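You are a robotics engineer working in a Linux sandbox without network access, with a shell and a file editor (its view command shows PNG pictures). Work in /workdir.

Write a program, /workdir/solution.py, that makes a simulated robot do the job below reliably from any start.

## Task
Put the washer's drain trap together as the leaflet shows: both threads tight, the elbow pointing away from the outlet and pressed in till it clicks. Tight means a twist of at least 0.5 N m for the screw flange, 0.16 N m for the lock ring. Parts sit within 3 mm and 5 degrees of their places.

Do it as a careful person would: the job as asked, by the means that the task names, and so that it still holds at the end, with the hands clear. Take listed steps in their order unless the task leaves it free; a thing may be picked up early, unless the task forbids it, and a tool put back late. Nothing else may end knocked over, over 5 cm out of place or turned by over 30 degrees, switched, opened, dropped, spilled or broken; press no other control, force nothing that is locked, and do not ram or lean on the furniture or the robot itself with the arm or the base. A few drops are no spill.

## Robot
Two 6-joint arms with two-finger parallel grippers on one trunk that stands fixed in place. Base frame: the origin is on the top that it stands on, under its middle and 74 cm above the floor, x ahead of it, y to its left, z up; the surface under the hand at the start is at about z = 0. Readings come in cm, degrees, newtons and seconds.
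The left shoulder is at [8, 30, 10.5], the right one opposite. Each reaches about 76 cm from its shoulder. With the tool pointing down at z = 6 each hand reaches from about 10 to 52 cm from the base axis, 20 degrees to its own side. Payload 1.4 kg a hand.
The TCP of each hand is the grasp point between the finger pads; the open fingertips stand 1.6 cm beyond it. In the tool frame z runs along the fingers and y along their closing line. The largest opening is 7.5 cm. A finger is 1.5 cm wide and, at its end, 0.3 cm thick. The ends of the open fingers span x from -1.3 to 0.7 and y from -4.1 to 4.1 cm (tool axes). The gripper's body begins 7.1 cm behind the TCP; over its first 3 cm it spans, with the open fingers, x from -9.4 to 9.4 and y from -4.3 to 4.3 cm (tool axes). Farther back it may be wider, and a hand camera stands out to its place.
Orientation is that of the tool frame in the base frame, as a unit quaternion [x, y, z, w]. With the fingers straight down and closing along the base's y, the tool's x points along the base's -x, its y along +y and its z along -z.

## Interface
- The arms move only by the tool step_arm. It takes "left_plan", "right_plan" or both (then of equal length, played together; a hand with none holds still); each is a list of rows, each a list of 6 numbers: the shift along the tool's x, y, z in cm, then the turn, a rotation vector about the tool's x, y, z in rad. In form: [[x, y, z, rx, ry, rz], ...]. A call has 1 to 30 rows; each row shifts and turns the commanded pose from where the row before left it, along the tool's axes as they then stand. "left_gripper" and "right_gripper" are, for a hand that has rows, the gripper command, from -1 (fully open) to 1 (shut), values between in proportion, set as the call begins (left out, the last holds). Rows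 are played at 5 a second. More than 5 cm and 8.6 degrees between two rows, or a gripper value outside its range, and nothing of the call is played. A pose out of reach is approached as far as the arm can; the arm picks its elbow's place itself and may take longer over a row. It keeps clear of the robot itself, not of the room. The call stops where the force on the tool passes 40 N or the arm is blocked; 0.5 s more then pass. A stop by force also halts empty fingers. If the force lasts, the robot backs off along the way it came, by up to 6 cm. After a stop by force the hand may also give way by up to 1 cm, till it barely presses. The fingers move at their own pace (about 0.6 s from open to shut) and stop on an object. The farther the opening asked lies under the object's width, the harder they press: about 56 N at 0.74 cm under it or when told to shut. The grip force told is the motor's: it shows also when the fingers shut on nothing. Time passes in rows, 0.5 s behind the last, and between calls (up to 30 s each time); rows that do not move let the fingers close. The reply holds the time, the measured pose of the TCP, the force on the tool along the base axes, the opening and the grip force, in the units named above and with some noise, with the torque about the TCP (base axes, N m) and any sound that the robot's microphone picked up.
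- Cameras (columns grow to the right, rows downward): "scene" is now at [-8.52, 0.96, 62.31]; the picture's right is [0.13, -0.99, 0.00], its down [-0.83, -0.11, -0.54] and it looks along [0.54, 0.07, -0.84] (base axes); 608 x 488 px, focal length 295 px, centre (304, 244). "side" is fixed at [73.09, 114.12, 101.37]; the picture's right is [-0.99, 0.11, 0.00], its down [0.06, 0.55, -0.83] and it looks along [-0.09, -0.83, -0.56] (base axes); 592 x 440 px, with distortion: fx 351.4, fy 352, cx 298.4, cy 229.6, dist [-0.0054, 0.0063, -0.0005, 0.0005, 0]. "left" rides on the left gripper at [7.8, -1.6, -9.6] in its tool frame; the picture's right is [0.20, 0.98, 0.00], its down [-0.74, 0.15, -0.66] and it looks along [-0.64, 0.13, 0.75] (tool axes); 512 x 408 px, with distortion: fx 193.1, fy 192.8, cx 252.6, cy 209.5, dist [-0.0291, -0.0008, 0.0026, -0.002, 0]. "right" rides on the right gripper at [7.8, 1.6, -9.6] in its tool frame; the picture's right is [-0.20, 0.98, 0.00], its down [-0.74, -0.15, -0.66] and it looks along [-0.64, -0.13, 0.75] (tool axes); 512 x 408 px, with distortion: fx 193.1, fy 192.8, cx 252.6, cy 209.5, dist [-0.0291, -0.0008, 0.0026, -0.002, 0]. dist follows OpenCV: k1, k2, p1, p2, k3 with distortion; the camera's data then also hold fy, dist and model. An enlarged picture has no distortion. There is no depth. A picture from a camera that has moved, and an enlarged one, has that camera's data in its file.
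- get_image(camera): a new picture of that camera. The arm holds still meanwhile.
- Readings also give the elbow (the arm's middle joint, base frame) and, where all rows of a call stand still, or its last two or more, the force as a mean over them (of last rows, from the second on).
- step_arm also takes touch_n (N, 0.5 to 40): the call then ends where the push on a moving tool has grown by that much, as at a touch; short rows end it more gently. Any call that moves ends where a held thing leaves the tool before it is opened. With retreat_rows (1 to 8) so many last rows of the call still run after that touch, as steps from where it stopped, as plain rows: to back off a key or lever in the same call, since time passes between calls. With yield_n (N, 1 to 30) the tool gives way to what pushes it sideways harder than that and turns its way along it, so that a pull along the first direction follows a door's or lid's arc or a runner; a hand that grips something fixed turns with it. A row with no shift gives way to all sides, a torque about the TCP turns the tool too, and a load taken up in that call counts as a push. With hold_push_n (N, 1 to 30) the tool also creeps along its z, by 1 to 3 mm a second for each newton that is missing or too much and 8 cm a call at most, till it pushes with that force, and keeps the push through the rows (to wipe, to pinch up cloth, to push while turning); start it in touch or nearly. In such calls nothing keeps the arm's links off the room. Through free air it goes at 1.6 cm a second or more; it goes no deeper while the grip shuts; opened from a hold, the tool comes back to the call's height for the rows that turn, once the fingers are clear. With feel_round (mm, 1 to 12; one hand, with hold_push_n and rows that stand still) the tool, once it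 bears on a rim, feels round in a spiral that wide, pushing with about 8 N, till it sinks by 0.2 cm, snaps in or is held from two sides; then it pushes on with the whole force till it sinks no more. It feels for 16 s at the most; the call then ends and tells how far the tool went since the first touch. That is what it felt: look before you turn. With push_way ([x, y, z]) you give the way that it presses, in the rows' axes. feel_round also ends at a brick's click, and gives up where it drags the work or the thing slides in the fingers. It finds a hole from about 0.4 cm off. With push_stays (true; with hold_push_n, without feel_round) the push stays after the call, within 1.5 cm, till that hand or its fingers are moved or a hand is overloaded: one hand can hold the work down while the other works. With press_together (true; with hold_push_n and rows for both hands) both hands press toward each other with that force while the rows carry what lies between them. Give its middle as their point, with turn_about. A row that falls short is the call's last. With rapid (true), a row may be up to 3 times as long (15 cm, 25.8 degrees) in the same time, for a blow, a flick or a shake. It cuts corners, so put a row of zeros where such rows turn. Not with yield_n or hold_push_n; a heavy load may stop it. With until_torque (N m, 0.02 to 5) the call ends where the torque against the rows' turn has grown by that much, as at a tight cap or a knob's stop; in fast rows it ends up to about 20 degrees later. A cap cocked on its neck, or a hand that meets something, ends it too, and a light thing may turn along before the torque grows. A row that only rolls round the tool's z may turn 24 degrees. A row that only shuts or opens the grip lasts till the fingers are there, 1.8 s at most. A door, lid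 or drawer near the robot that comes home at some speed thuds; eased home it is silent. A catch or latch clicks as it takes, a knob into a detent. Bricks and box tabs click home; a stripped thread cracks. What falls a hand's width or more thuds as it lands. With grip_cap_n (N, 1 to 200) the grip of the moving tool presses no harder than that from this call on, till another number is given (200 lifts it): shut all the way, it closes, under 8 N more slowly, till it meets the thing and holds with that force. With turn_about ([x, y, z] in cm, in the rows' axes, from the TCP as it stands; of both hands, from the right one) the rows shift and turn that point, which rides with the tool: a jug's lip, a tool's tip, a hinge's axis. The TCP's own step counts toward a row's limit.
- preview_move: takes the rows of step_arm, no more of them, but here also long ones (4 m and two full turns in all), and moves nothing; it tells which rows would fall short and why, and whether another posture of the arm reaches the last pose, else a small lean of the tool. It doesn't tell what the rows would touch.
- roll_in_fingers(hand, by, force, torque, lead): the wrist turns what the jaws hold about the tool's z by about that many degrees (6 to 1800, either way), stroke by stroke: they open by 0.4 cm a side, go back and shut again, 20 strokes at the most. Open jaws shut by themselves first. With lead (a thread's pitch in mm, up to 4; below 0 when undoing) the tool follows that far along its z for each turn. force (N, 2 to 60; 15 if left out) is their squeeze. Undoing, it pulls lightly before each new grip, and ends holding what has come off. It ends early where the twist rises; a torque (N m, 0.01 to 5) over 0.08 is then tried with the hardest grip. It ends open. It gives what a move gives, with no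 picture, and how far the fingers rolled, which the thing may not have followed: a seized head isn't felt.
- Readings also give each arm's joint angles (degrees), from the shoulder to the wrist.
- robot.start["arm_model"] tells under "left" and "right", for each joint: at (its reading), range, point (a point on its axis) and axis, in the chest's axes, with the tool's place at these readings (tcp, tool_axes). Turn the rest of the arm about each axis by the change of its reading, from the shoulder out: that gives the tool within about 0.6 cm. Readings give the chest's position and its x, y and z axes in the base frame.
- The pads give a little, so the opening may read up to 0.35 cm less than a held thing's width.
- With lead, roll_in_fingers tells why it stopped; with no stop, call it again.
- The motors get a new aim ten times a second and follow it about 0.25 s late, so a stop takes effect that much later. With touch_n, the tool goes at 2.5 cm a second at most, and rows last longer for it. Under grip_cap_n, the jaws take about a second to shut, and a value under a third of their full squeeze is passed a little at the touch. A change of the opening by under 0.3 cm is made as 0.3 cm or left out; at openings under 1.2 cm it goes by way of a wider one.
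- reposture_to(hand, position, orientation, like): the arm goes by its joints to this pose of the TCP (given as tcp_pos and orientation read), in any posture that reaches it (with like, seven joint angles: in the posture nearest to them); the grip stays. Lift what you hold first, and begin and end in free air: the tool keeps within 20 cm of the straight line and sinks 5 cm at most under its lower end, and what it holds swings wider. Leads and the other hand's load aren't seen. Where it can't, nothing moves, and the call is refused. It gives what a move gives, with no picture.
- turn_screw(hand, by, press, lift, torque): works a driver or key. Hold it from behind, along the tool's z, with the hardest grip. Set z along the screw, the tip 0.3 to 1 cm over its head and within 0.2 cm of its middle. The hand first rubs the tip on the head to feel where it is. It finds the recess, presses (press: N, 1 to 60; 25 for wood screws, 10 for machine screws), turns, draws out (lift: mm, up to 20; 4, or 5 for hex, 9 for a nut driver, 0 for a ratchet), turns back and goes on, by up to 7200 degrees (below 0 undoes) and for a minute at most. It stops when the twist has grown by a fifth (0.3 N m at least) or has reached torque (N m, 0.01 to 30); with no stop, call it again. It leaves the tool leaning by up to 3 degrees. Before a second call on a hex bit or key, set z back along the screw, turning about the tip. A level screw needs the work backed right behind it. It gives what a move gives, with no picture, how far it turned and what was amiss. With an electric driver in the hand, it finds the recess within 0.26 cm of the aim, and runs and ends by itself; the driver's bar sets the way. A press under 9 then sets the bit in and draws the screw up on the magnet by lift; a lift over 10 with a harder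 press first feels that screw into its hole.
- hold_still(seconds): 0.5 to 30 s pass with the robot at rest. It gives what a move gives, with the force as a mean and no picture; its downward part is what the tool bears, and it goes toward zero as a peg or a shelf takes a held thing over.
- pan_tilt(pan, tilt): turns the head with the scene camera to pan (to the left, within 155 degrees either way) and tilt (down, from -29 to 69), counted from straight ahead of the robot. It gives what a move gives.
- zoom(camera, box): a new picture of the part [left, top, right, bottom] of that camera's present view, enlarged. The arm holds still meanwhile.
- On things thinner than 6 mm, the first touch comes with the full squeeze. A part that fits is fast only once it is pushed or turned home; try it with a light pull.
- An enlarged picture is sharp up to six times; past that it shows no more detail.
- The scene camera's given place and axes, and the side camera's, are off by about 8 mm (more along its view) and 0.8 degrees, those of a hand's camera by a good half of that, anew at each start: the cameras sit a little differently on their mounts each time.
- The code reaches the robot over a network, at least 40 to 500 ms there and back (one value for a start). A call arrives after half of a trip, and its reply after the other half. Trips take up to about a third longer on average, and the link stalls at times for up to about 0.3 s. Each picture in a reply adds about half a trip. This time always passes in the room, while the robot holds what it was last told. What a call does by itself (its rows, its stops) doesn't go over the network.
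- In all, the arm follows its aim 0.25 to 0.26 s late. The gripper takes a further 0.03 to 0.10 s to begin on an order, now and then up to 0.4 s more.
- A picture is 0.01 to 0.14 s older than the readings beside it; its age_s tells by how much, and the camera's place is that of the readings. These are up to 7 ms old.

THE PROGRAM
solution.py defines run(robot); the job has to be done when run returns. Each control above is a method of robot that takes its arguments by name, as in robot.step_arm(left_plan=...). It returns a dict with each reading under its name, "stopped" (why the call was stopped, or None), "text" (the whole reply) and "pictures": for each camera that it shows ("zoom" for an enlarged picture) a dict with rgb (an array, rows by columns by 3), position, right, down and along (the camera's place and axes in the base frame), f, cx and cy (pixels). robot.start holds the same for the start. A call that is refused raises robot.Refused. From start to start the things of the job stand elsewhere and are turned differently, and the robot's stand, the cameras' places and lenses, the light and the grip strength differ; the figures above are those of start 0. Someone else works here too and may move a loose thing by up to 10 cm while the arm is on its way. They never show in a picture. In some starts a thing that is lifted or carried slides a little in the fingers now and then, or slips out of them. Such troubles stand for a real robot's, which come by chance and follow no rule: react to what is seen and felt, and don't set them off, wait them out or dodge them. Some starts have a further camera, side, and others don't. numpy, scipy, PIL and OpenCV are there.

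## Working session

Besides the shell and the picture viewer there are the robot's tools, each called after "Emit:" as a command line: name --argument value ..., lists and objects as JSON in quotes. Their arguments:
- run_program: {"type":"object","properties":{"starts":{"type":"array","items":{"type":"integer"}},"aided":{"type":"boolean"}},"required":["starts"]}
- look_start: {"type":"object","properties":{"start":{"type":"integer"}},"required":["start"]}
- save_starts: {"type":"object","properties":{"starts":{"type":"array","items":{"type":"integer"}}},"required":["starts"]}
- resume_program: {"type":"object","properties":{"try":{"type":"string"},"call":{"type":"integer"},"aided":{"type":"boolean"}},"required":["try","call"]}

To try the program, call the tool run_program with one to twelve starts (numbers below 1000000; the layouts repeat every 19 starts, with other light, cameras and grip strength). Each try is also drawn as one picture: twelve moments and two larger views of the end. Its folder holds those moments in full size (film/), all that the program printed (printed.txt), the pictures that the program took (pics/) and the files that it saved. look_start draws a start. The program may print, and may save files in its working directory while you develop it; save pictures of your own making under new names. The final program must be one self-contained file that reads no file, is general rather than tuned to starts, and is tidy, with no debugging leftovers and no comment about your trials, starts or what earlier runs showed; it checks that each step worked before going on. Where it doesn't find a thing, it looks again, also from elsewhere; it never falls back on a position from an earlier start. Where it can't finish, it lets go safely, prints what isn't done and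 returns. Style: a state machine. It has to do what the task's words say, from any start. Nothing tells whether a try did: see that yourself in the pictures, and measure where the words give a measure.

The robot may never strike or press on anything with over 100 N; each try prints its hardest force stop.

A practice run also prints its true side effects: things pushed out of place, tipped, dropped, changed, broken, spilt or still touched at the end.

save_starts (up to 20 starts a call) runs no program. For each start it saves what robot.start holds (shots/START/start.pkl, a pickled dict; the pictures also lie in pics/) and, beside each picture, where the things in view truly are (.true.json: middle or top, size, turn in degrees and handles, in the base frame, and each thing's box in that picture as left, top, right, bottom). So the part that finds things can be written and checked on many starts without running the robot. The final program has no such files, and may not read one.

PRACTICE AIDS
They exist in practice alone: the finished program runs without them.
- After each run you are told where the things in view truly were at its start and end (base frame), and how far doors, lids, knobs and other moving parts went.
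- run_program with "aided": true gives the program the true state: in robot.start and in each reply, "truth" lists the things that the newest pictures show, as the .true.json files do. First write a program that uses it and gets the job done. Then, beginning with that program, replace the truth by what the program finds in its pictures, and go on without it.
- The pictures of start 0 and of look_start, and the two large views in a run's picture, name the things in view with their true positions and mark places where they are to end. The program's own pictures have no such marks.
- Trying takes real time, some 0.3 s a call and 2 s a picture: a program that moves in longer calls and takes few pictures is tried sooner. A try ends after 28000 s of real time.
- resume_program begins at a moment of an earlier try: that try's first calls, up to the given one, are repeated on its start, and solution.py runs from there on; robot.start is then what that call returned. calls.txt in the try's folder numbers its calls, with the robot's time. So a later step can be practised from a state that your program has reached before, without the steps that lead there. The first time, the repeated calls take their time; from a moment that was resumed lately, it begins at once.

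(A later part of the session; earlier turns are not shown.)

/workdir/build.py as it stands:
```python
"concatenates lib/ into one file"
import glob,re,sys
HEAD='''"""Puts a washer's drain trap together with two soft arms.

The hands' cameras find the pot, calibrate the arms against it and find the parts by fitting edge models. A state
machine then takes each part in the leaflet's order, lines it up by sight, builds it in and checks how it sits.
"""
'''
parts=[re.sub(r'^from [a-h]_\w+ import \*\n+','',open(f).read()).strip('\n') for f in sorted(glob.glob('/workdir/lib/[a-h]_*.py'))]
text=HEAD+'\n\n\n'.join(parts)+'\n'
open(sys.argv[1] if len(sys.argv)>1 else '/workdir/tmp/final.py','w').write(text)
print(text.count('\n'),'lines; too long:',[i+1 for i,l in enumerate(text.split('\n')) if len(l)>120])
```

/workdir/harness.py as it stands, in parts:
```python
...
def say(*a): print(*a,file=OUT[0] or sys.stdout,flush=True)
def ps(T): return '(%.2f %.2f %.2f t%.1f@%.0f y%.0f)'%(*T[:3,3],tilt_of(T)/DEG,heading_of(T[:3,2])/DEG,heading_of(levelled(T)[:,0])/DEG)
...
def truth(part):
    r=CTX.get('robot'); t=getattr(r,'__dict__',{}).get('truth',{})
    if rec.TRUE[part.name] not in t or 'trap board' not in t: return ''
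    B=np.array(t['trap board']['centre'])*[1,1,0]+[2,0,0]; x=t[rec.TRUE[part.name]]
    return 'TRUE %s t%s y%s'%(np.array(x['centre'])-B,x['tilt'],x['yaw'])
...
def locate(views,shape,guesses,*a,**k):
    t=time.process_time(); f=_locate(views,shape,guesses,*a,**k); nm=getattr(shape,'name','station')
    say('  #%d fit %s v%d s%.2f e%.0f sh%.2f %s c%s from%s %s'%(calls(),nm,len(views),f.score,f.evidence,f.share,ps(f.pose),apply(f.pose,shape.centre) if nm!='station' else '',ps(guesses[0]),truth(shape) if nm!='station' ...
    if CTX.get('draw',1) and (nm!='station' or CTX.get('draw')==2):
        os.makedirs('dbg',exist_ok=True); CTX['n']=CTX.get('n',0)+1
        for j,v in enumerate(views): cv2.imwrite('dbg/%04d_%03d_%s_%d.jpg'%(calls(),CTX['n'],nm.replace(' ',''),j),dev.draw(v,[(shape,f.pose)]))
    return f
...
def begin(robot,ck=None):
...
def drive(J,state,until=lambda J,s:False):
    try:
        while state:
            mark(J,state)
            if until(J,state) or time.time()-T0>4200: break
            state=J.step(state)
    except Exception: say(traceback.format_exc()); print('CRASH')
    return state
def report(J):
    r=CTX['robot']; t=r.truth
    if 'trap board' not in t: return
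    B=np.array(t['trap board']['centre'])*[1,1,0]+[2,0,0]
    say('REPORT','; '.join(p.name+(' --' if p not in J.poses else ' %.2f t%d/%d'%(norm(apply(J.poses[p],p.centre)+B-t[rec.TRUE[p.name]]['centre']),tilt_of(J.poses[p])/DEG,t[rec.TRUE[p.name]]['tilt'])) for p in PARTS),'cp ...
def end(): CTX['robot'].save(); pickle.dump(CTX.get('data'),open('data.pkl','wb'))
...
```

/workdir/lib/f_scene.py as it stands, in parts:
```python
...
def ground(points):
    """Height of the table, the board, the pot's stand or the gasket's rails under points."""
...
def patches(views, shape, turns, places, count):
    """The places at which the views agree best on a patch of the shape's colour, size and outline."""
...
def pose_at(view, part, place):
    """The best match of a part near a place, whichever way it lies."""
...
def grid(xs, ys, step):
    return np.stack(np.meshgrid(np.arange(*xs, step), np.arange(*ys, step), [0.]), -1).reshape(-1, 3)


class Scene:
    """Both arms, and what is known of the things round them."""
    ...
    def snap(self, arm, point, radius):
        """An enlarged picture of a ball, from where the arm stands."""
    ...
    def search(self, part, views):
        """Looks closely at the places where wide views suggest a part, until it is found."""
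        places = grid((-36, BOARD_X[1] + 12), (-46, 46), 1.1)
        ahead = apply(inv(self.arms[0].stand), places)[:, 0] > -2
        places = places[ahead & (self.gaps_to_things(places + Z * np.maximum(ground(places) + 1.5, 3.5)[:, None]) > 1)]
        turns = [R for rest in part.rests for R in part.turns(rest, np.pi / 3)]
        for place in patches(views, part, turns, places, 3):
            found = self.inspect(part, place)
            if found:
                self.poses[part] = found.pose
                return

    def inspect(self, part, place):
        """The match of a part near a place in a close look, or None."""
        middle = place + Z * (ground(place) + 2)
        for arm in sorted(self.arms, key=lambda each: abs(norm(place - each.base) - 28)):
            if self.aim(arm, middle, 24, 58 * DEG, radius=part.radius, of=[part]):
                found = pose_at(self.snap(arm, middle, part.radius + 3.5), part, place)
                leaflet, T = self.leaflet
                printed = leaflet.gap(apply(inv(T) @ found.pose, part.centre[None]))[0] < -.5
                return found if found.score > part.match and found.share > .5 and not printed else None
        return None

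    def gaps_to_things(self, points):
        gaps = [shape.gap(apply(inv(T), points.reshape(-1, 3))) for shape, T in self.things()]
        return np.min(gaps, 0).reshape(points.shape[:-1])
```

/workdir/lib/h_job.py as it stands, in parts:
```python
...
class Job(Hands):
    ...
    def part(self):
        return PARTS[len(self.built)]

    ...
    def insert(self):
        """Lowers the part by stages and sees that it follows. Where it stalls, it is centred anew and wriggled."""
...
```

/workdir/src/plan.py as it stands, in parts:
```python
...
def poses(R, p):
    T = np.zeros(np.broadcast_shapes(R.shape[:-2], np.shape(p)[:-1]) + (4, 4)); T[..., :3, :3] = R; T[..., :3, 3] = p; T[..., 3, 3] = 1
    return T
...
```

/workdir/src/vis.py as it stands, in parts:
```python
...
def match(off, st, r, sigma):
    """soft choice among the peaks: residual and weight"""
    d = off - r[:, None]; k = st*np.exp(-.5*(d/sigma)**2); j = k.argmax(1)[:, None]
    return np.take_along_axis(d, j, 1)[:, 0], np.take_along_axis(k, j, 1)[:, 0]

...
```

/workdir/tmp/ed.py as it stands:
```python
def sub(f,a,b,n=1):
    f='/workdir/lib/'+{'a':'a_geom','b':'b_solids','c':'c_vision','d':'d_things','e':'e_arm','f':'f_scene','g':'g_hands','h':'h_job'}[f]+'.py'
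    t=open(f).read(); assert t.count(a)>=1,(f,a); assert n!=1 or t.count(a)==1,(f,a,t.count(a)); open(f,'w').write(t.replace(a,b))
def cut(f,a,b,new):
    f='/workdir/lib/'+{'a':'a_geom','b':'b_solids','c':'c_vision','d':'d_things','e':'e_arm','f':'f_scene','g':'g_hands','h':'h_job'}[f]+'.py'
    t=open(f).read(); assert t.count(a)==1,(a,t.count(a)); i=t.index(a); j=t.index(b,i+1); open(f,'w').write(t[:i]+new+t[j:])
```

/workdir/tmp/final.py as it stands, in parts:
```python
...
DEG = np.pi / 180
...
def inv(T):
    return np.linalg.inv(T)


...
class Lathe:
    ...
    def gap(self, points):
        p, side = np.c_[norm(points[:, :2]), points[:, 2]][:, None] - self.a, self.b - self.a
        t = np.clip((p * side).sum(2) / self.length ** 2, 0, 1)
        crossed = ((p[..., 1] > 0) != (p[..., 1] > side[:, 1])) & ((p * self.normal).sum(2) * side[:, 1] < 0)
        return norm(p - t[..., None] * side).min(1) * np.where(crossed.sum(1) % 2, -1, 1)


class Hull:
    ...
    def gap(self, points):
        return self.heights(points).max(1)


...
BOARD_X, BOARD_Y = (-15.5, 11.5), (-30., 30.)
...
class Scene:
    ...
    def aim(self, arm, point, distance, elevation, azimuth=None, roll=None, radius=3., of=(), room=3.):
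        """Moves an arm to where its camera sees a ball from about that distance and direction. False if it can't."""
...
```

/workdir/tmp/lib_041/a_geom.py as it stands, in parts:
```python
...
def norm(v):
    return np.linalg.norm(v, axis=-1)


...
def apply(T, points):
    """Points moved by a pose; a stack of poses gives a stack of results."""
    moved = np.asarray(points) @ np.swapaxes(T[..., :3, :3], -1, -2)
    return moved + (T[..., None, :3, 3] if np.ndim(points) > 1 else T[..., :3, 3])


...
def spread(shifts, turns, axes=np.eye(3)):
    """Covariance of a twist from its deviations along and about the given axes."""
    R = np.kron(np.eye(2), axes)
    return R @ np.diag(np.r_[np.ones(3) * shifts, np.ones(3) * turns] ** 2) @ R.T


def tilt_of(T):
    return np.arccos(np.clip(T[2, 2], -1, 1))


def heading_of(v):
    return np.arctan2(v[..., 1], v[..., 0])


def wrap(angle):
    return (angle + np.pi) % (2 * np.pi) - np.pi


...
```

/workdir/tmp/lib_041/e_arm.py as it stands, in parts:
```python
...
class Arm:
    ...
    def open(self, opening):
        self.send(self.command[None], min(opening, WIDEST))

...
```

View /workdir/tmp/m.png

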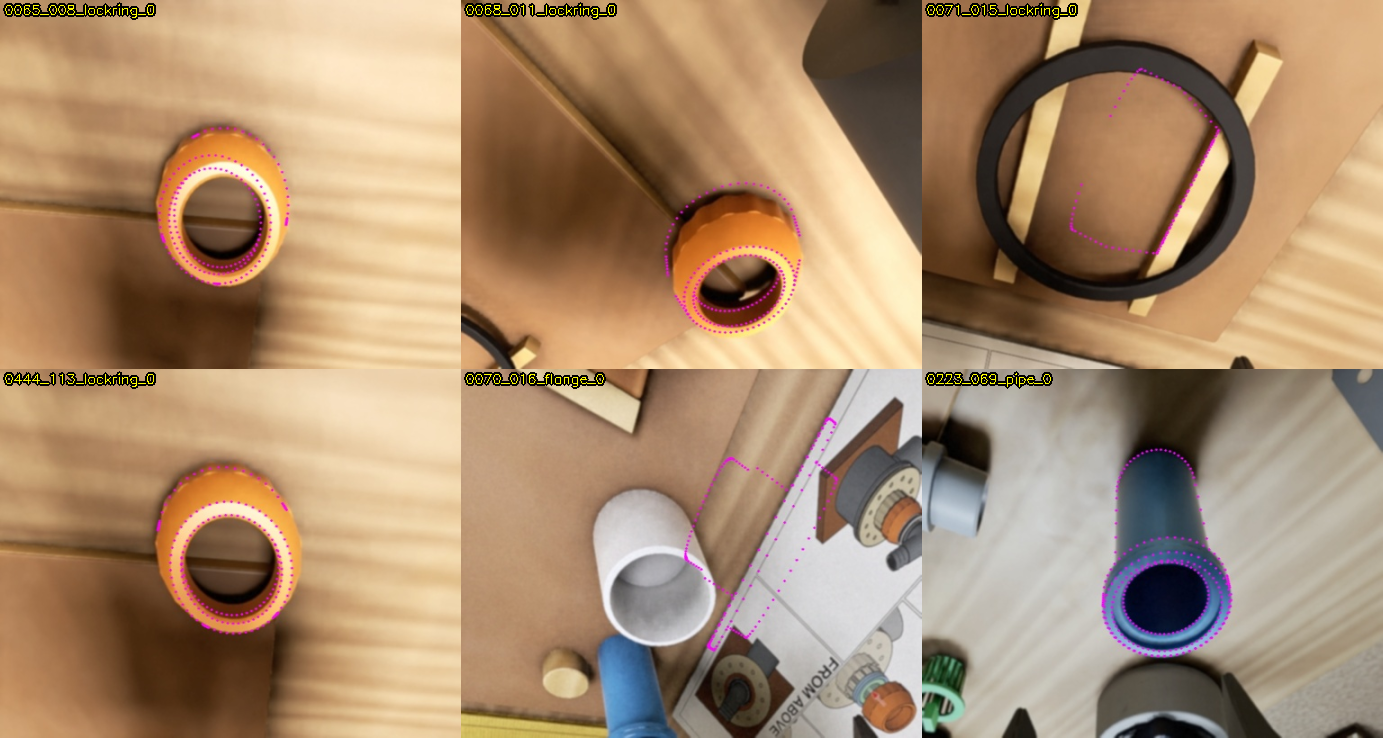

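```bash
cd /workdir/tmp; cat > e3.py <<'E'
from ed import *
cut('f','''        for place in patches(views, part, turns, places, 3):''','''    def gaps_to_things''','''        for place in patches(views, part, turns, places, 3):
            T = self.inspect(part, place)
            if T is not None:
                self.poses[part] = T
                return

    def inspect(self, part, place):
        """The pose of a part near a place if close looks from two sides agree on it, else None."""
        views, guesses, azimuth, middle = [], [], None, place + Z * (ground(place) + 2)
        for arm in np.repeat(sorted(self.arms, key=lambda each: abs(norm(place - each.base) - 28)), 2):
            if len(views) < 2 and self.aim(arm, middle, 24, 56 * DEG, azimuth, radius=part.radius, of=[part]):
                views.append(self.snap(arm, middle, part.radius + 3.5))
                found = pose_at(views[-1], part, middle * [1, 1, 0])
                if found.score < .22 and not guesses:
                    return None
                guesses.append(found.pose)
                middle = apply(found.pose, part.centre)
                azimuth = heading_of(views[0].camera[:3, 3] - middle)
                azimuth += np.copysign(75 * DEG, wrap(heading_of(arm.base - middle) - azimuth))
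        if not views:
            return None
        found, (leaflet, T) = locate(views, part, guesses, spread(.4, 6 * DEG), 1.2, .1, 3), self.leaflet
        printed = leaflet.gap(apply(inv(T) @ found.pose, part.centre[None]))[0] < 0
        good = found.score > part.match * (.8 if len(views) > 1 else 1) and found.share > .5 and not printed
        return found.pose if good else None

''')
E
python e3.py; cd ..; cat > findtest.py <<'E'
import sys; sys.path.insert(0,'/workdir')
from harness import *
import harness
def search(self, part, views):
    places = grid((-36, BOARD_X[1] + 12), (-46, 46), 1.1)
    ahead = apply(inv(self.arms[0].stand), places)[:, 0] > -2
    places = places[ahead & (self.gaps_to_things(places + Z * np.maximum(ground(places) + 1.5, 3.5)[:, None]) > 1)]
    turns = [R for rest in part.rests for R in part.turns(rest, np.pi / 3)]
    got=None
    for k,place in enumerate(patches(views, part, turns, places, 3)):
        if k==2 and got is not None: break
        T = self.inspect(part, place); say('FIND',part.name,k,place[:2],'None' if T is None else '%s t%.0f'%(apply(T,part.centre),tilt_of(T)/DEG),truth(part))
        if got is None: got=T
    if got is not None: self.poses[part]=got
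Scene.search=search
def run(robot):
    J,s=begin(robot)
    s=drive(J,s,lambda J,s:s==J.pick)
    say('LEAF',J.leaflet[0] is LEAFLET,ps(J.leaflet[1]))
    report(J); end()
E
cp findtest.py solution.py; python build.py
```

```text
2200 lines; too long: []
```

Emit:
run_program --starts '[41,46,66,50,70,52,53,42,43,39,55,45]' --aided true

```text
start 41: the program ran to its end; ended at 288 s after 117 calls; force stops 0; side effects: none; picture: runs/042_start41/film.png
truly, at the start (base frame, cm): water seal cup middle [44.7, -8.7, 3.7], turned 51.0 degrees; flange gasket middle [40.0, 28.0, 2.4], turned -90.0 degrees; odour pipe middle [32.4, -8.1, 5.6], turned 96.0 degrees; lint basket middle [15.8, 18.5, 1.8], turned -94.0 degrees; rubber bush middle [18.2, 8.7, 1.1], turned 106.0 degrees; screw flange middle [20.0, -15.7, 3.2], turned 116.0 degrees; lock ring middle [19.7, 34.7, 2.3], turned 161.0 degrees; hose elbow middle [15.2, -0.5, 1.7], turned 28.0 degrees; yellow t-shirt middle [35.0, -48.1, 0.2], its own corners (two of the hem, then the upper outer ends) [[51.7, -25.0, 0.2], [18.4, -25.0, 0.2], [9.8, -59.6, 0.3], [60.2, -59.6, 0.3]], the middle of its top edge [35.0, -68.4, 0.2], 100% lying open; trap pot middle [36.5, 7.6, 5.5], turned -90.0 degrees; trap board middle [34.5, 7.0, 1.5], turned -90.0 degrees; trap leaflet middle [61.7, 14.8, 13.3], turned -90.0 degrees
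truly, at the end (base frame, cm): water seal cup middle [44.7, -8.7, 3.7], turned 51.0 degrees; flange gasket middle [40.0, 28.0, 2.4], turned -90.0 degrees; odour pipe middle [32.4, -8.1, 5.6], turned 96.0 degrees; lint basket middle [15.8, 18.5, 1.8], turned -94.0 degrees; rubber bush middle [18.2, 8.7, 1.1], turned 106.0 degrees; screw flange middle [20.0, -15.7, 3.2], turned 116.0 degrees; lock ring middle [19.7, 34.7, 2.3], turned 161.0 degrees; hose elbow middle [15.2, -0.5, 1.7], turned 28.0 degrees; trap pot middle [36.5, 7.6, 5.5], turned -90.0 degrees; trap board middle [34.5, 7.0, 1.5], turned -90.0 degrees; trap leaflet middle [61.7, 14.8, 13.3], turned -90.0 degrees; yellow t-shirt middle [35.0, -48.1, 0.2], its own corners (two of the hem, then the upper outer ends) [[51.7, -25.0, 0.2], [18.4, -25.0, 0.2], [9.8, -59.6, 0.3], [60.2, -59.6, 0.3]], the middle of its top edge [35.0, -68.4, 0.2], 100% lying open

start 46: the program ran to its end; ended at 263 s after 111 calls; force stops 0; side effects: none; picture: runs/042_start46/film.png
truly, at the start (base frame, cm): water seal cup middle [45.8, -24.0, 3.7], turned 98.0 degrees; flange gasket middle [40.0, 18.0, 2.4], turned -90.0 degrees; odour pipe middle [32.9, -25.1, 5.6], turned 78.0 degrees; lint basket middle [10.3, 8.7, 2.7], turned 48.0 degrees; rubber bush middle [20.2, 0.6, 1.7], turned -112.0 degrees; screw flange middle [19.7, -26.3, 3.1], turned -156.0 degrees; lock ring middle [28.0, 23.7, 2.6], turned 41.0 degrees; hose elbow middle [24.5, -10.2, 3.9], turned -90.0 degrees; trap pot middle [36.5, -2.4, 5.5], turned -90.0 degrees; trap board middle [34.5, -3.0, 1.5], turned -90.0 degrees; yellow t-shirt middle [35.0, -58.1, 0.2], its own corners (two of the hem, then the upper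 outer ends) [[51.7, -35.0, 0.2], [18.4, -35.0, 0.2], [9.8, -69.6, 0.3], [60.2, -69.6, 0.3]], the middle of its top edge [35.0, -78.4, 0.2], 100% lying open; trap leaflet middle [61.5, 2.6, 13.3], turned -92.0 degrees
truly, at the end (base frame, cm): water seal cup middle [45.8, -24.0, 3.7], turned 98.0 degrees; flange gasket middle [40.0, 18.0, 2.4], turned -90.0 degrees; odour pipe middle [32.9, -25.1, 5.6], turned 78.0 degrees; lint basket middle [10.3, 8.7, 2.7], turned 48.0 degrees; rubber bush middle [20.2, 0.6, 1.7], turned -112.0 degrees; screw flange middle [19.7, -26.3, 3.1], turned -156.0 degrees; lock ring middle [28.0, 23.7, 2.6], turned 41.0 degrees; hose elbow middle [24.5, -10.2, 3.9], turned -90.0 degrees; trap pot middle [36.5, -2.4, 5.5], turned -90.0 degrees; trap leaflet middle [61.5, 2.6, 13.3], turned -92.0 degrees; trap board middle [34.5, -3.0, 1.5], turned -90.0 degrees; yellow t-shirt middle [35.0, -58.1, 0.2], its own corners (two of the hem, then the upper outer ends) [[51.7, -35.0, 0.2], [18.4, -35.0, 0.2], [9.8, -69.6, 0.3], [60.2, -69.6, 0.3]], the middle of its top edge [35.0, -78.4, 0.2], 100% lying open

start 66: the program ran to its end; ended at 262 s after 124 calls; force stops 0; side effects: none; picture: runs/042_start66/film.png
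truly, at the start (base frame, cm): water seal cup middle [41.3, -8.2, 3.7], turned 158.0 degrees; flange gasket middle [40.0, 28.0, 2.4], turned -90.0 degrees; odour pipe middle [38.7, -18.4, 5.6], turned -153.0 degrees; lint basket middle [15.4, 22.0, 1.8], turned -118.0 degrees; rubber bush middle [13.5, 11.8, 1.1], turned 104.0 degrees; screw flange middle [23.9, -14.5, 3.3], turned -149.0 degrees; lock ring middle [20.1, 33.0, 2.4], turned -153.0 degrees; hose elbow middle [14.8, 2.6, 1.7], turned 170.0 degrees; yellow t-shirt middle [35.0, -48.1, 0.2], its own corners (two of the hem, then the upper outer ends) [[51.7, -25.0, 0.2], [18.4, -25.0, 0.2], [9.8, -59.6, 0.3], [60.2, -59.6, 0.3]], the middle of its top edge [35.0, -68.4, 0.2], 100% lying open; trap pot middle [36.5, 7.6, 5.5], turned -90.0 degrees; trap board middle [34.5, 7.0, 1.5], turned -90.0 degrees; trap leaflet middle [63.7, 7.8, 13.3], turned -86.0 degrees
truly, at the end (base frame, cm): water seal cup middle [41.3, -8.2, 3.7], turned 158.0 degrees; flange gasket middle [40.0, 28.0, 2.4], turned -90.0 degrees; odour pipe middle [38.7, -18.4, 5.6], turned -153.0 degrees; lint basket middle [15.4, 22.0, 1.8], turned -118.0 degrees; rubber bush middle [13.5, 11.8, 1.1], turned 104.0 degrees; screw flange middle [23.9, -14.5, 3.3], turned -149.0 degrees; lock ring middle [20.1, 33.0, 2.4], turned -153.0 degrees; hose elbow middle [14.8, 2.6, 1.7], turned 170.0 degrees; trap pot middle [36.5, 7.6, 5.5], turned -90.0 degrees; trap board middle [34.5, 7.0, 1.5], turned -90.0 degrees; trap leaflet middle [63.7, 7.8, 13.3], turned -86.0 degrees; yellow t-shirt middle [35.0, -48.1, 0.2], its own corners (two of the hem, then the upper outer ends) [[51.7, -25.0, 0.2], [18.4, -25.0, 0.2], [9.8, -59.6, 0.3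], [60.2, -59.6, 0.3]], the middle of its top edge [35.0, -68.4, 0.2], 100% lying open

start 50: the program ran to its end; ended at 276 s after 114 calls; force stops 0; side effects: none; picture: runs/042_start50/film.png
truly, at the start (base frame, cm): water seal cup middle [36.0, -21.2, 3.7], turned -75.0 degrees; flange gasket middle [35.0, 18.0, 2.4], turned -90.0 degrees; odour pipe middle [42.8, -30.2, 5.6], turned -32.0 degrees; lint basket middle [16.7, -0.1, 3.6], turned 34.0 degrees; rubber bush middle [7.8, 8.6, 1.1], turned -151.0 degrees; screw flange middle [23.5, -25.8, 3.3], turned -90.0 degrees; lock ring middle [15.0, 24.3, 2.4], turned -90.0 degrees; hose elbow middle [18.5, -13.1, 2.6], turned 141.0 degrees; trap pot middle [31.5, -2.4, 5.5], turned -90.0 degrees; trap board middle [29.5, -3.0, 1.5], turned -90.0 degrees; yellow t-shirt middle [30.0, -58.1, 0.2], its own corners (two of the hem, then the upper outer ends) [[46.7, -35.0, 0.2], [13.4, -35.0, 0.2], [4.8, -69.6, 0.3], [55.2, -69.6, 0.3]], the middle of its top edge [30.0, -78.4, 0.2], 100% lying open; trap leaflet middle [58.7, 0.7, 13.3], turned -85.0 degrees; airer arm middle [36.8, 28.6, -32.0], turned 0.0 degrees; clip-on peg middle [22.0, 28.4, -29.5], turned -180.0 degrees; clip-on peg middle [22.0, 32.2, -29.5], turned -180.0 degrees; clip-on peg middle [22.0, 36.0, -29.5], turned -180.0 degrees
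truly, at the end (base frame, cm): water seal cup middle [36.0, -21.2, 3.7], turned -75.0 degrees; flange gasket middle [35.0, 18.0, 2.4], turned -90.0 degrees; odour pipe middle [42.8, -30.2, 5.6], turned -32.0 degrees; lint basket middle [16.7, -0.1, 3.6], turned 34.0 degrees; rubber bush middle [7.8, 8.6, 1.1], turned -151.0 degrees; screw flange middle [23.5, -25.8, 3.3], turned -90.0 degrees; lock ring middle [15.0, 24.3, 2.4], turned -90.0 degrees; hose elbow middle [18.5, -13.1, 2.6], turned 141.0 degrees; trap pot middle [31.5, -2.4, 5.5], turned -90.0 degrees; trap board middle [29.5, -3.0, 1.5], turned -90.0 degrees

start 70: the program ran to its end; ended at 274 s after 130 calls; force stops 0; side effects: none; picture: runs/042_start70/film.png
truly, at the start (base frame, cm): water seal cup middle [44.6, -26.9, 3.7], turned 116.0 degrees; flange gasket middle [40.0, 8.0, 2.4], turned -90.0 degrees; odour pipe middle [40.0, -35.0, 5.6], turned -160.0 degrees; lint basket middle [16.4, -0.5, 2.7], turned 43.0 degrees; rubber bush middle [22.7, -10.8, 2.0], turned 151.0 degrees; screw flange middle [19.8, -33.5, 3.1], turned -92.0 degrees; lock ring middle [29.4, 13.4, 2.6], turned 163.0 degrees; hose elbow middle [15.8, -19.9, 1.7], turned -99.0 degrees; trap pot middle [36.5, -12.4, 5.5], turned -90.0 degrees; trap board middle [34.5, -13.0, 1.5], turned -90.0 degrees; trap leaflet middle [60.5, -9.5, 13.3], turned -88.0 degrees; yellow t-shirt middle [35.0, -68.1, 0.2], its own corners (two of the hem, then the upper outer ends) [[51.7, -45.0, 0.2], [18.4, -45.0, 0.2], [9.8, -79.6, 0.3], [60.2, -79.6, 0.3]], the middle of its top edge [35.0, -88.4, 0.2], 100% lying open
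truly, at the end (base frame, cm): water seal cup middle [44.6, -26.9, 3.7], turned 116.0 degrees; flange gasket middle [40.0, 8.0, 2.4], turned -90.0 degrees; odour pipe middle [40.0, -35.0, 5.6], turned -160.0 degrees; lint basket middle [16.4, -0.5, 2.7], turned 43.0 degrees; rubber bush middle [22.7, -10.8, 2.0], turned 151.0 degrees; screw flange middle [19.8, -33.5, 3.1], turned -92.0 degrees; lock ring middle [29.4, 13.4, 2.6], turned 163.0 degrees; hose elbow middle [15.8, -19.9, 1.7], turned -99.0 degrees; trap pot middle [36.5, -12.4, 5.5], turned -90.0 degrees; trap board middle [34.5, -13.0, 1.5], turned -90.0 degrees; trap leaflet middle [60.5, -9.5, 13.3], turned -88.0 degrees

start 52: the program ran to its end; ended at 250 s after 113 calls; force stops 0; side effects: none; picture: runs/042_start52/film.png
truly, at the start (base frame, cm): water seal cup middle [39.6, -7.2, 3.7], turned 122.0 degrees; flange gasket middle [35.0, 28.0, 2.4], turned -90.0 degrees; odour pipe middle [42.5, -20.3, 5.6], turned -90.0 degrees; lint basket middle [7.3, 15.1, 2.7], turned -136.0 degrees; rubber bush middle [9.7, 7.7, 1.1], turned -69.0 degrees; screw flange middle [23.5, -15.8, 3.3], turned -90.0 degrees; lock ring middle [22.8, 34.5, 2.6], turned -24.0 degrees; hose elbow middle [19.5, -0.2, 3.9], turned -90.0 degrees; yellow t-shirt middle [30.0, -48.1, 0.2], its own corners (two of the hem, then the upper outer ends) [[46.7, -25.0, 0.2], [13.4, -25.0, 0.2], [4.8, -59.6, 0.3], [55.2, -59.6, 0.3]], the middle of its top edge [30.0, -68.4, 0.2], 100% lying open; trap pot middle [31.5, 7.6, 5.5], turned -90.0 degrees; trap leaflet middle [60.1, 13.9, 13.3], turned -96.0 degrees; trap board middle [29.5, 7.0, 1.5], turned -90.0 degrees; folded green t-shirt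 middle [60.9, 17.5, -14.4], turned 1.0 degrees; clothes tray middle [60.6, 17.2, -16.7], turned -90.0 degrees
truly, at the end (base frame, cm): water seal cup middle [39.6, -7.2, 3.7], turned 122.0 degrees; flange gasket middle [35.0, 28.0, 2.4], turned -90.0 degrees; odour pipe middle [42.5, -20.3, 5.6], turned -90.0 degrees; lint basket middle [7.3, 15.1, 2.7], turned -136.0 degrees; rubber bush middle [9.7, 7.7, 1.1], turned -69.0 degrees; screw flange middle [23.5, -15.8, 3.3], turned -90.0 degrees; lock ring middle [22.8, 34.5, 2.6], turned -24.0 degrees; hose elbow middle [19.5, -0.2, 3.9], turned -90.0 degrees; trap pot middle [31.5, 7.6, 5.5], turned -90.0 degrees; trap leaflet middle [60.1, 13.9, 13.3], turned -96.0 degrees; trap board middle [29.5, 7.0, 1.5], turned -90.0 degrees; yellow t-shirt middle [30.0, -48.1, 0.2], its own corners (two of the hem, then the upper outer ends) [[46.7, -25.0, 0.2], [13.4, -25.0, 0.2], [4.8, -59.6, 0.3], [55.2, -59.6, 0.3]], the middle of its top edge [30.0, -68.4, 0.2], 100% lying open; folded green t-shirt middle [60.9, 17.5, -14.4], turned 1.0 degrees

start 53: the program ran to its end; ended at 269 s after 116 calls; force stops 0; side effects: none; picture: runs/042_start53/film.png
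truly, at the start (base frame, cm): water seal cup middle [42.5, -17.5, 3.7], turned -90.0 degrees; flange gasket middle [40.0, 18.0, 2.4], turned -90.0 degrees; odour pipe middle [47.0, -25.8, 5.6], turned 113.0 degrees; lint basket middle [12.1, 12.1, 2.7], turned 163.0 degrees; rubber bush middle [13.3, -1.6, 1.1], turned 34.0 degrees; screw flange middle [32.2, -21.5, 3.3], turned 177.0 degrees; lock ring middle [22.1, 17.6, 2.6], turned 155.0 degrees; hose elbow middle [19.5, -17.8, 2.3], turned -115.0 degrees; trap pot middle [36.5, -2.4, 5.5], turned -90.0 degrees; trap board middle [34.5, -3.0, 1.5], turned -90.0 degrees; yellow t-shirt middle [35.0, -58.1, 0.2], its own corners (two of the hem, then the upper outer ends) [[51.7, -35.0, 0.2], [18.4, -35.0, 0.2], [9.8, -69.6, 0.3], [60.2, -69.6, 0.3]], the middle of its top edge [35.0, -78.4, 0.2], 100% lying open; trap leaflet middle [65.6, -1.2, 13.3], turned -96.0 degrees
truly, at the end (base frame, cm): water seal cup middle [42.5, -17.5, 3.7], turned -90.0 degrees; flange gasket middle [40.0, 18.0, 2.4], turned -90.0 degrees; odour pipe middle [47.0, -25.8, 5.6], turned 113.0 degrees; lint basket middle [12.1, 12.1, 2.7], turned 163.0 degrees; rubber bush middle [13.3, -1.6, 1.1], turned 34.0 degrees; screw flange middle [32.2, -21.5, 3.3], turned 177.0 degrees; lock ring middle [22.1, 17.6, 2.6], turned 155.0 degrees; hose elbow middle [19.5, -17.8, 2.3], turned -115.0 degrees; trap leaflet middle [65.6, -1.2, 13.3], turned -96.0 degrees; trap pot middle [36.5, -2.4, 5.5], turned -90.0 degrees; trap board middle [34.5, -3.0, 1.5], turned -90.0 degrees; yellow t-shirt middle [35.0, -58.1, 0.2], its own corners (two of the hem, then the upper outer ends) [[51.7, -35.0, 0.2], [18.4, -35.0, 0.2], [9.8, -69.6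, 0.3], [60.2, -69.6, 0.3]], the middle of its top edge [35.0, -78.4, 0.2], 100% lying open

start 42: the program ran to its end; ended at 279 s after 120 calls; force stops 0; side effects: none; picture: runs/042_start42/film.png
truly, at the start (base frame, cm): water seal cup middle [45.6, -21.8, 3.7], turned 144.0 degrees; flange gasket middle [40.0, 13.0, 2.4], turned -90.0 degrees; odour pipe middle [46.8, -30.3, 5.6], turned -95.0 degrees; lint basket middle [17.3, -4.3, 2.7], turned -130.0 degrees; rubber bush middle [21.4, 3.2, 2.0], turned 67.0 degrees; screw flange middle [25.3, -30.7, 3.3], turned -132.0 degrees; lock ring middle [19.8, 12.1, 2.4], turned 103.0 degrees; hose elbow middle [15.5, -15.3, 1.7], turned 100.0 degrees; trap pot middle [36.5, -7.4, 5.5], turned -90.0 degrees; trap board middle [34.5, -8.0, 1.5], turned -90.0 degrees; trap leaflet middle [62.2, -15.6, 13.3], turned -88.0 degrees; yellow t-shirt middle [35.0, -63.1, 0.2], its own corners (two of the hem, then the upper outer ends) [[51.7, -40.0, 0.2], [18.4, -40.0, 0.2], [9.8, -74.6, 0.3], [60.2, -74.6, 0.3]], the middle of its top edge [35.0, -83.4, 0.2], 100% lying open
truly, at the end (base frame, cm): water seal cup middle [45.6, -21.8, 3.7], turned 144.0 degrees; flange gasket middle [40.0, 13.0, 2.4], turned -90.0 degrees; odour pipe middle [46.8, -30.3, 5.6], turned -95.0 degrees; lint basket middle [17.3, -4.3, 2.7], turned -130.0 degrees; rubber bush middle [21.4, 3.2, 2.0], turned 67.0 degrees; screw flange middle [25.3, -30.7, 3.3], turned -132.0 degrees; lock ring middle [19.8, 12.1, 2.4], turned 103.0 degrees; hose elbow middle [15.5, -15.3, 1.7], turned 100.0 degrees; trap pot middle [36.5, -7.4, 5.5], turned -90.0 degrees; trap leaflet middle [62.2, -15.6, 13.3],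 turned -88.0 degrees; trap board middle [34.5, -8.0, 1.5], turned -90.0 degrees

start 43: the program ran to its end; ended at 258 s after 120 calls; force stops 0; side effects: none; picture: runs/042_start43/film.png
truly, at the start (base frame, cm): water seal cup middle [39.8, -15.1, 3.7], turned 97.0 degrees; flange gasket middle [40.0, 23.0, 2.4], turned -90.0 degrees; odour pipe middle [34.7, -23.4, 5.6], turned -24.0 degrees; lint basket middle [15.0, 6.5, 2.7], turned -61.0 degrees; rubber bush middle [13.2, 15.6, 1.1], turned 67.0 degrees; screw flange middle [21.5, -19.7, 3.3], turned -56.0 degrees; lock ring middle [24.6, 22.8, 2.6], turned -175.0 degrees; hose elbow middle [20.5, -4.4, 2.5], turned 107.0 degrees; yellow t-shirt middle [35.0, -53.1, 0.2], its own corners (two of the hem, then the upper outer ends) [[51.7, -30.0, 0.2], [18.4, -30.0, 0.2], [9.8, -64.6, 0.3], [60.2, -64.6, 0.3]], the middle of its top edge [35.0, -73.4, 0.2], 100% lying open; trap pot middle [36.5, 2.6, 5.5], turned -90.0 degrees; trap board middle [34.5, 2.0, 1.5], turned -90.0 degrees; trap leaflet middle [62.7, 8.8, 13.3], turned -91.0 degrees; clothes tray middle [65.6, 12.2, -16.7], turned -90.0 degrees
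truly, at the end (base frame, cm): water seal cup middle [39.8, -15.1, 3.7], turned 97.0 degrees; flange gasket middle [40.0, 23.0, 2.4], turned -90.0 degrees; odour pipe middle [34.7, -23.4, 5.6], turned -24.0 degrees; lint basket middle [15.0, 6.5, 2.7], turned -61.0 degrees; rubber bush middle [13.2, 15.6, 1.1], turned 67.0 degrees; screw flange middle [21.5, -19.7, 3.3], turned -56.0 degrees; lock ring middle [24.6, 22.8, 2.6], turned -175.0 degrees; hose elbow middle [20.5, -4.4, 2.5], turned 107.0 degrees; trap leaflet middle [62.7, 8.8, 13.3], turned -91.0 degrees; trap pot middle [36.5, 2.6, 5.5], turned -90.0 degrees; trap board middle [34.5, 2.0, 1.5], turned -90.0 degrees; clothes tray middle [65.6, 12.2, -16.7], turned -90.0 degrees

start 39: the program ran to its end; ended at 244 s after 109 calls; force stops 0; side effects: none; picture: runs/042_start39/film.png
truly, at the start (base frame, cm): water seal cup middle [44.3, -20.8, 3.7], turned 12.0 degrees; flange gasket middle [40.0, 18.0, 2.4], turned -90.0 degrees; odour pipe middle [41.3, -31.1, 5.6], turned 16.0 degrees; lint basket middle [15.0, 6.8, 2.7], turned 78.0 degrees; rubber bush middle [11.1, -0.9, 1.1], turned 92.0 degrees; screw flange middle [28.5, -25.8, 3.3], turned -90.0 degrees; lock ring middle [22.7, 21.5, 2.6], turned -70.0 degrees; hose elbow middle [18.2, -8.0, 1.6], turned 113.0 degrees; trap leaflet middle [60.7, -10.9, 13.3], turned -90.0 degrees; trap pot middle [36.5, -2.4, 5.5], turned -90.0 degrees; trap board middle [34.5, -3.0, 1.5], turned -90.0 degrees; yellow t-shirt middle [35.0, -58.1, 0.2], its own corners (two of the hem, then the upper outer ends) [[51.7, -35.0, 0.2], [18.4, -35.0, 0.2], [9.8, -69.6, 0.3], [60.2, -69.6, 0.3]], the middle of its top edge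 [35.0, -78.4, 0.2], 100% lying open
truly, at the end (base frame, cm): water seal cup middle [44.3, -20.8, 3.7], turned 12.0 degrees; flange gasket middle [40.0, 18.0, 2.4], turned -90.0 degrees; odour pipe middle [41.3, -31.1, 5.6], turned 16.0 degrees; lint basket middle [15.0, 6.8, 2.7], turned 78.0 degrees; rubber bush middle [11.1, -0.9, 1.1], turned 92.0 degrees; screw flange middle [28.5, -25.8, 3.3], turned -90.0 degrees; lock ring middle [22.7, 21.5, 2.6], turned -70.0 degrees; hose elbow middle [18.2, -8.0, 1.6], turned 113.0 degrees; trap board middle [34.5, -3.0, 1.5], turned -90.0 degrees; trap pot middle [36.5, -2.4, 5.5], turned -90.0 degrees

start 55: the program ran to its end; ended at 278 s after 118 calls; force stops 0; side effects: none; picture: runs/042_start55/film.png
truly, at the start (base frame, cm): water seal cup middle [37.1, -30.6, 3.7], turned -72.0 degrees; flange gasket middle [40.0, 18.0, 2.4], turned -90.0 degrees; odour pipe middle [33.9, -19.7, 5.6], turned 139.0 degrees; lint basket middle [11.1, -2.1, 2.7], turned -83.0 degrees; rubber bush middle [12.4, 6.5, 1.1], turned 48.0 degrees; screw flange middle [21.3, -25.8, 3.3], turned 145.0 degrees; lock ring middle [21.9, 18.0, 2.6], turned -118.0 degrees; hose elbow middle [20.8, -11.1, 2.5], turned -20.0 degrees; trap pot middle [36.5, -2.4, 5.5], turned -90.0 degrees; trap board middle [34.5, -3.0, 1.5], turned -90.0 degrees; trap leaflet middle [61.5, -8.5, 13.3], turned -87.0 degrees; yellow t-shirt middle [35.0, -58.1, 0.2], its own corners (two of the hem, then the upper outer ends) [[51.7, -35.0, 0.2], [18.4, -35.0, 0.2], [9.8, -69.6, 0.3], [60.2, -69.6, 0.3]], the middle of its top edge [35.0, -78.4, 0.2], 100% lying open
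truly, at the end (base frame, cm): water seal cup middle [37.1, -30.6, 3.7], turned -72.0 degrees; flange gasket middle [40.0, 18.0, 2.4], turned -90.0 degrees; odour pipe middle [33.9, -19.7, 5.6], turned 139.0 degrees; lint basket middle [11.1, -2.1, 2.7], turned -83.0 degrees; rubber bush middle [12.4, 6.5, 1.1], turned 48.0 degrees; screw flange middle [21.3, -25.8, 3.3], turned 145.0 degrees; lock ring middle [21.9, 18.0, 2.6], turned -118.0 degrees; hose elbow middle [20.8, -11.1, 2.5], turned -20.0 degrees; trap pot middle [36.5, -2.4, 5.5], turned -90.0 degrees; trap board middle [34.5, -3.0, 1.5], turned -90.0 degrees; trap leaflet middle [61.5, -8.5, 13.3], turned -87.0 degrees

start 45: the program ran to its end; ended at 213 s after 107 calls; force stops 0; side effects: none; picture: runs/042_start45/film.png
truly, at the start (base frame, cm): water seal cup middle [42.5, -12.5, 3.7], turned -90.0 degrees; flange gasket middle [40.0, 23.0, 2.4], turned -90.0 degrees; odour pipe middle [37.4, -19.7, 5.6], turned 107.0 degrees; lint basket middle [15.6, 3.6, 2.7], turned 140.0 degrees; rubber bush middle [24.5, 6.0, 2.0], turned -90.0 degrees; screw flange middle [26.3, -19.4, 3.3], turned 101.0 degrees; lock ring middle [26.4, 22.4, 2.6], turned -173.0 degrees; hose elbow middle [15.8, -5.0, 1.7], turned 168.0 degrees; yellow t-shirt middle [35.0, -53.1, 0.2], its own corners (two of the hem, then the upper outer ends) [[51.7, -30.0, 0.2], [18.4, -30.0, 0.2], [9.8, -64.6, 0.3], [60.2, -64.6, 0.3]], the middle of its top edge [35.0, -73.4, 0.2], 100% lying open; trap pot middle [36.5, 2.6, 5.5], turned -90.0 degrees; trap board middle [34.5, 2.0, 1.5], turned -90.0 degrees; trap leaflet middle [65.4, -2.1, 13.3], turned -90.0 degrees
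truly, at the end (base frame, cm): water seal cup middle [42.5, -12.5, 3.7], turned -90.0 degrees; flange gasket middle [40.0, 23.0, 2.4], turned -90.0 degrees; odour pipe middle [37.4, -19.7, 5.6], turned 107.0 degrees; lint basket middle [15.6, 3.6, 2.7], turned 140.0 degrees; rubber bush middle [24.5, 6.0, 2.0], turned -90.0 degrees; screw flange middle [26.3, -19.4, 3.3], turned 101.0 degrees; lock ring middle [26.4, 22.4, 2.6], turned -173.0 degrees; hose elbow middle [15.8, -5.0, 1.7], turned 168.0 degrees; trap pot middle [36.5, 2.6, 5.5], turned -90.0 degrees; trap board middle [34.5, 2.0, 1.5], turned -90.0 degrees; trap leaflet middle [65.4, -2.1, 13.3], turned -90.0 degrees; yellow t-shirt middle [35.0, -53.1, 0.2], its own corners (two of the hem, then the upper outer ends) [[51.7, -30.0, 0.2], [18.4, -30.0, 0.2], [9.8, -64.6, 0.3], [60.2, -64.6, 0.3]], the middle of its top edge [35.0, -73.4, 0.2], 100% lying open
```

```bash
cd /workdir; cat > tmp/sc2.py <<'E'
import re,glob,sys,numpy as np,collections
R=collections.defaultdict(lambda:collections.defaultdict(list))
for f in sorted(glob.glob('runs/%s_start*/out.txt'%sys.argv[1])):
    fits=[]; s=f.split('start')[1].split('/')[0]
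    for l in open(f):
        m=re.match(r'\s+#(\d+) fit ([a-z ]+) v(\d) s([\d.]+) e(\S+) sh([\d.]+) \(.*? t([\d.]+)@.*c\[(.*?)\].*TRUE \[(.*?)\] t(\d+)',l)
        if m: fits.append(m)
        if l.startswith('FIND'):
            m=fits[-1]; c,t=[np.array(m[k].split(),float) for k in (8,9)]; d=np.linalg.norm((c-t)[:2]); dt=min(abs(float(m[7])-int(m[10])),abs(180-float(m[7])-int(m[10])) if m[2]=='elbow' else 99)
            kind='good' if d<1 and dt<10 else 'near' if d<3.5 else 'bad'
            if m[3]=='2' or 'None' not in l or kind!='bad': R[m[2]][kind].append((float(m[4]),s,'v'+m[3],'%.1f/%.0f'%(d,dt),'REJ' if 'None' in l else 'acc'))
            fits=[]
        if l.startswith(('LEAF','REPORT')) or 'PRINT' in l: print(s,l[:170].strip())
for p,r in R.items():
    print(p,'good',len(r['good']),[x[0] for x in sorted(r['good'])[:5]],'near',r['near'],'bad',sorted(r['bad'],reverse=True)[:3])
E
python tmp/sc2.py 042 | sed "s/'//g"; grep -h "fit station v1" runs/042_start*/out.txt | awk '$8 ~ /^\(1[0-9]|^\(2[0-9]/' | cut -c1-90
```

```text
  #47 fit station v1 s0.40 e10 sh0.87 (14.85 -7.64 0.02 t0.2@154 y-1) c from(13.50 -10.00 
  #49 fit station v1 s0.67 e34 sh0.96 (16.24 7.79 0.04 t0.2@-160 y0) c from(13.50 -10.00 0
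  #45 fit station v1 s0.63 e24 sh0.84 (16.45 -7.98 0.03 t0.1@172 y1) c from(13.50 -10.00 0
  #45 fit station v1 s0.61 e26 sh0.94 (17.16 6.77 0.06 t0.1@-112 y-1) c from(13.50 -10.00 
  #45 fit station v1 s0.44 e12 sh0.87 (19.73 -3.98 0.05 t0.1@177 y0) c from(13.50 -10.00 0
  #45 fit station v1 s0.62 e29 sh0.98 (15.84 5.64 0.06 t0.2@-158 y-2) c from(13.50 -10.00 
  #47 fit station v1 s0.60 e27 sh0.96 (18.23 2.90 0.05 t0.2@-169 y5) c from(13.50 -10.00 0
  #45 fit station v1 s0.77 e34 sh0.95 (19.50 7.70 0.02 t0.1@-163 y-5) c from(13.50 -10.00 
  #45 fit station v1 s0.64 e26 sh0.93 (19.80 2.32 0.04 t0.0@-47 y-5) c from(13.50 -10.00 0
  #47 fit station v1 s0.51 e17 sh0.88 (15.56 -6.33 0.02 t0.1@148 y3) c from(13.50 -10.00 0
  #45 fit station v1 s0.72 e29 sh0.73 (17.99 -0.30 0.01 t0.1@114 y4) c from(13.50 -10.00 0
  #45 fit station v1 s0.61 e30 sh0.96 (14.87 3.21 0.03 t0.2@171 y2) c from(13.50 -10.00 0.Traceback (most recent call last):
  File "/workdir/tmp/sc2.py", line 9, in <module>
    m=fits[-1]; c,t=[np.array(m[k].split(),float) for k in (8,9)]; d=np.linalg.norm((c-t)[:2]); dt=min(abs(float(m[7])-int(m[10])),abs(180-float(m[7])-int(m[10])) if m[2]=='elbow' else 99)
      ~~~~^^^^
IndexError: list index out of range
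```

```bash
cd /workdir; sed -i "s/        if l.startswith('FIND'):/        if l.startswith('FIND') and not fits: print(s,'NOVIEW',l[:90].strip())\n        elif l.startswith('FIND'):/" tmp/sc2.py; python tmp/sc2.py 042 | sed "s/'//g; s/REPORT //; s/lock ring/ring/" | grep -v "LEAF True"
```

```text
39 NOVIEW FIND bush 1 [-27.2 -32.8] None TRUE [-25.4   2.1   1.1] t0 y92.0
39 cup 0.08 t0/0; gasket 0.07 t0/0; flange 0.09 t0/0; pipe 0.12 t0/0; basket 0.22 t0/0; ring 0.17 t1/0; bush 0.19 t2/0; elbow 0.25 t79/80 cpu75
41 NOVIEW FIND elbow 1 [-30.5 -29.5] None TRUE [-21.3  -7.5   1.7] t97 y28.0
41 cup 0.06 t0/0; gasket 0.17 t0/0; flange 0.12 t10/11; pipe 0.04 t0/0; basket 0.24 t80/80; ring 0.14 t12/13; bush 0.41 t1/0; elbow 0.26 t97/97 cpu77
42 NOVIEW FIND elbow 1 [-29.4 -15.2] None TRUE [-21.   -7.3   1.7] t97 y100.0
42 cup 0.13 t0/0; gasket 0.06 t0/0; flange 0.04 t0/0; pipe 0.17 t0/0; basket 0.18 t0/0; ring 0.09 t13/14; bush 0.21 t2/0; elbow 0.21 t96/97 cpu79
43 NOVIEW FIND elbow 1 [-29.4 -20.7] None TRUE [-16.   -6.4   2.5] t90 y107.0
43 cup 0.08 t0/0; gasket 0.19 t0/0; flange 0.09 t0/0; pipe 0.11 t0/0; basket 0.21 t0/0; ring 0.17 t1/0; bush 0.07 t2/0; elbow 0.05 t89/90 cpu82
45 NOVIEW FIND bush 1 [-28.3 -21.8] None TRUE [-12.   4.   2.] t0 y-90.0
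45 NOVIEW FIND elbow 1 [-29.4  20. ] None TRUE [-20.7  -7.    1.7] t97 y168.0
45 cup 0.05 t0/0; gasket 0.14 t0/0; flange 0.07 t0/0; pipe 0.09 t0/0; basket 0.23 t0/0; ring 0.11 t0/0; bush 0.18 t2/0; elbow 0.22 t95/97 cpu73
46 NOVIEW FIND elbow 1 [-28.3 -20.7] None TRUE [-12.   -7.2   3.9] t3 y-90.0
46 NOVIEW FIND cup 0 [-29.4 -19.6] None TRUE [  9.3 -21.    3.7] t0 y98.0
46 cup 0.07 t0/0; gasket 0.14 t0/0; flange 0.24 t10/10; pipe 0.11 t0/0; basket 0.23 t1/0; ring 0.10 t0/0; bush 0.24 t26/27; elbow 0.20 t1/3 cpu78
50 NOVIEW FIND gasket 1 [-27.2 -20.7] None TRUE [ 3.5 21.   2.4] t0 y-90.0
50 NOVIEW FIND elbow 1 [-23.9  39.8] None TRUE [-13.  -10.1   2.6] t97 y141.0
50 cup 0.17 t0/0; gasket 0.12 t0/0; flange 0.11 t0/0; pipe 0.10 t0/0; basket 0.17 t0/0; ring 0.43 t14/15; bush 0.55 t1/0; elbow 0.34 t95/97 cpu79
52 NOVIEW FIND gasket 1 [-20.6  27.7] None TRUE [ 3.5 21.   2.4] t0 y-90.0
52 cup 0.08 t0/0; gasket 0.25 t0/0; flange 0.18 t0/0; pipe 0.21 t0/0; basket 0.11 t0/0; ring 0.40 t0/0; bush 0.06 t0/0; elbow 0.32 t2/3 cpu91
53 NOVIEW FIND bush 1 [-28.3 -33.9] None TRUE [-23.2   1.4   1.1] t0 y34.0
53 cup 0.11 t0/0; gasket 0.07 t0/0; flange 0.22 t0/0; pipe 0.07 t0/0; basket 0.17 t0/0; ring 0.09 t1/0; bush 0.32 t1/0; elbow 0.13 t120/121 cpu83
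55 NOVIEW FIND bush 1 [-28.3 -35. ] None TRUE [-24.1   9.5   1.1] t0 y48.0
55 cup 0.14 t0/0; gasket 0.14 t0/0; flange 0.13 t0/0; pipe 0.07 t0/0; basket 0.41 t0/0; ring 0.04 t0/0; bush 0.12 t1/0; elbow 0.21 t96/98 cpu79
66 cup 0.15 t0/0; gasket 0.12 t0/0; flange 0.15 t0/0; pipe 0.33 t0/0; basket 0.13 t81/81; ring 0.05 t14/15; bush 0.17 t0/0; elbow 0.24 t97/97 cpu85
70 cup 0.10 t0/0; gasket 0.22 t0/0; flange 0.22 t10/10; pipe 0.15 t0/0; basket 0.41 t0/0; ring 0.26 t1/0; bush 0.24 t0/0; elbow 0.23 t93/97 cpu91
gasket good 13 [0.64, 0.68, 0.68, 0.7, 0.7] near [] bad []
pipe good 20 [0.46, 0.47, 0.48, 0.52, 0.53] near [] bad [(0.31, 41, v2, 4.7/60, REJ), (0.26, 53, v2, 6.8/62, REJ), (0.23, 55, v2, 4.7/63, REJ)]
basket good 20 [0.56, 0.62, 0.63, 0.64, 0.65] near [] bad [(0.2, 66, v2, 46.7/1, REJ), (0.08, 55, v2, 29.9/84, REJ)]
ring good 14 [0.41, 0.43, 0.44, 0.46, 0.48] near [] bad [(0.2, 53, v2, 7.1/99, REJ), (0.2, 50, v2, 19.7/66, REJ), (0.16, 55, v2, 19.2/72, REJ)]
bush good 12 [0.51, 0.54, 0.58, 0.59, 0.59] near [] bad [(0.2, 52, v2, 25.9/55, REJ), (0.19, 42, v2, 34.3/4, REJ), (0.18, 70, v2, 22.7/6, REJ)]
flange good 13 [0.41, 0.45, 0.48, 0.48, 0.54] near [] bad [(0.16, 43, v2, 40.1/99, REJ), (0.14, 39, v2, 15.9/99, REJ)]
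elbow good 12 [0.32, 0.38, 0.43, 0.44, 0.47] near [] bad [(0.23, 66, v2, 28.8/5, REJ), (0.22, 52, v2, 20.8/75, REJ), (0.2, 70, v2, 29.0/70, REJ)]
cup good 12 [0.4, 0.54, 0.58, 0.58, 0.62] near [] bad [(0.68, 66, v2, 36.1/88, REJ), (0.53, 52, v2, 32.1/90, REJ), (0.37, 45, v2, 32.5/89, REJ)]
```

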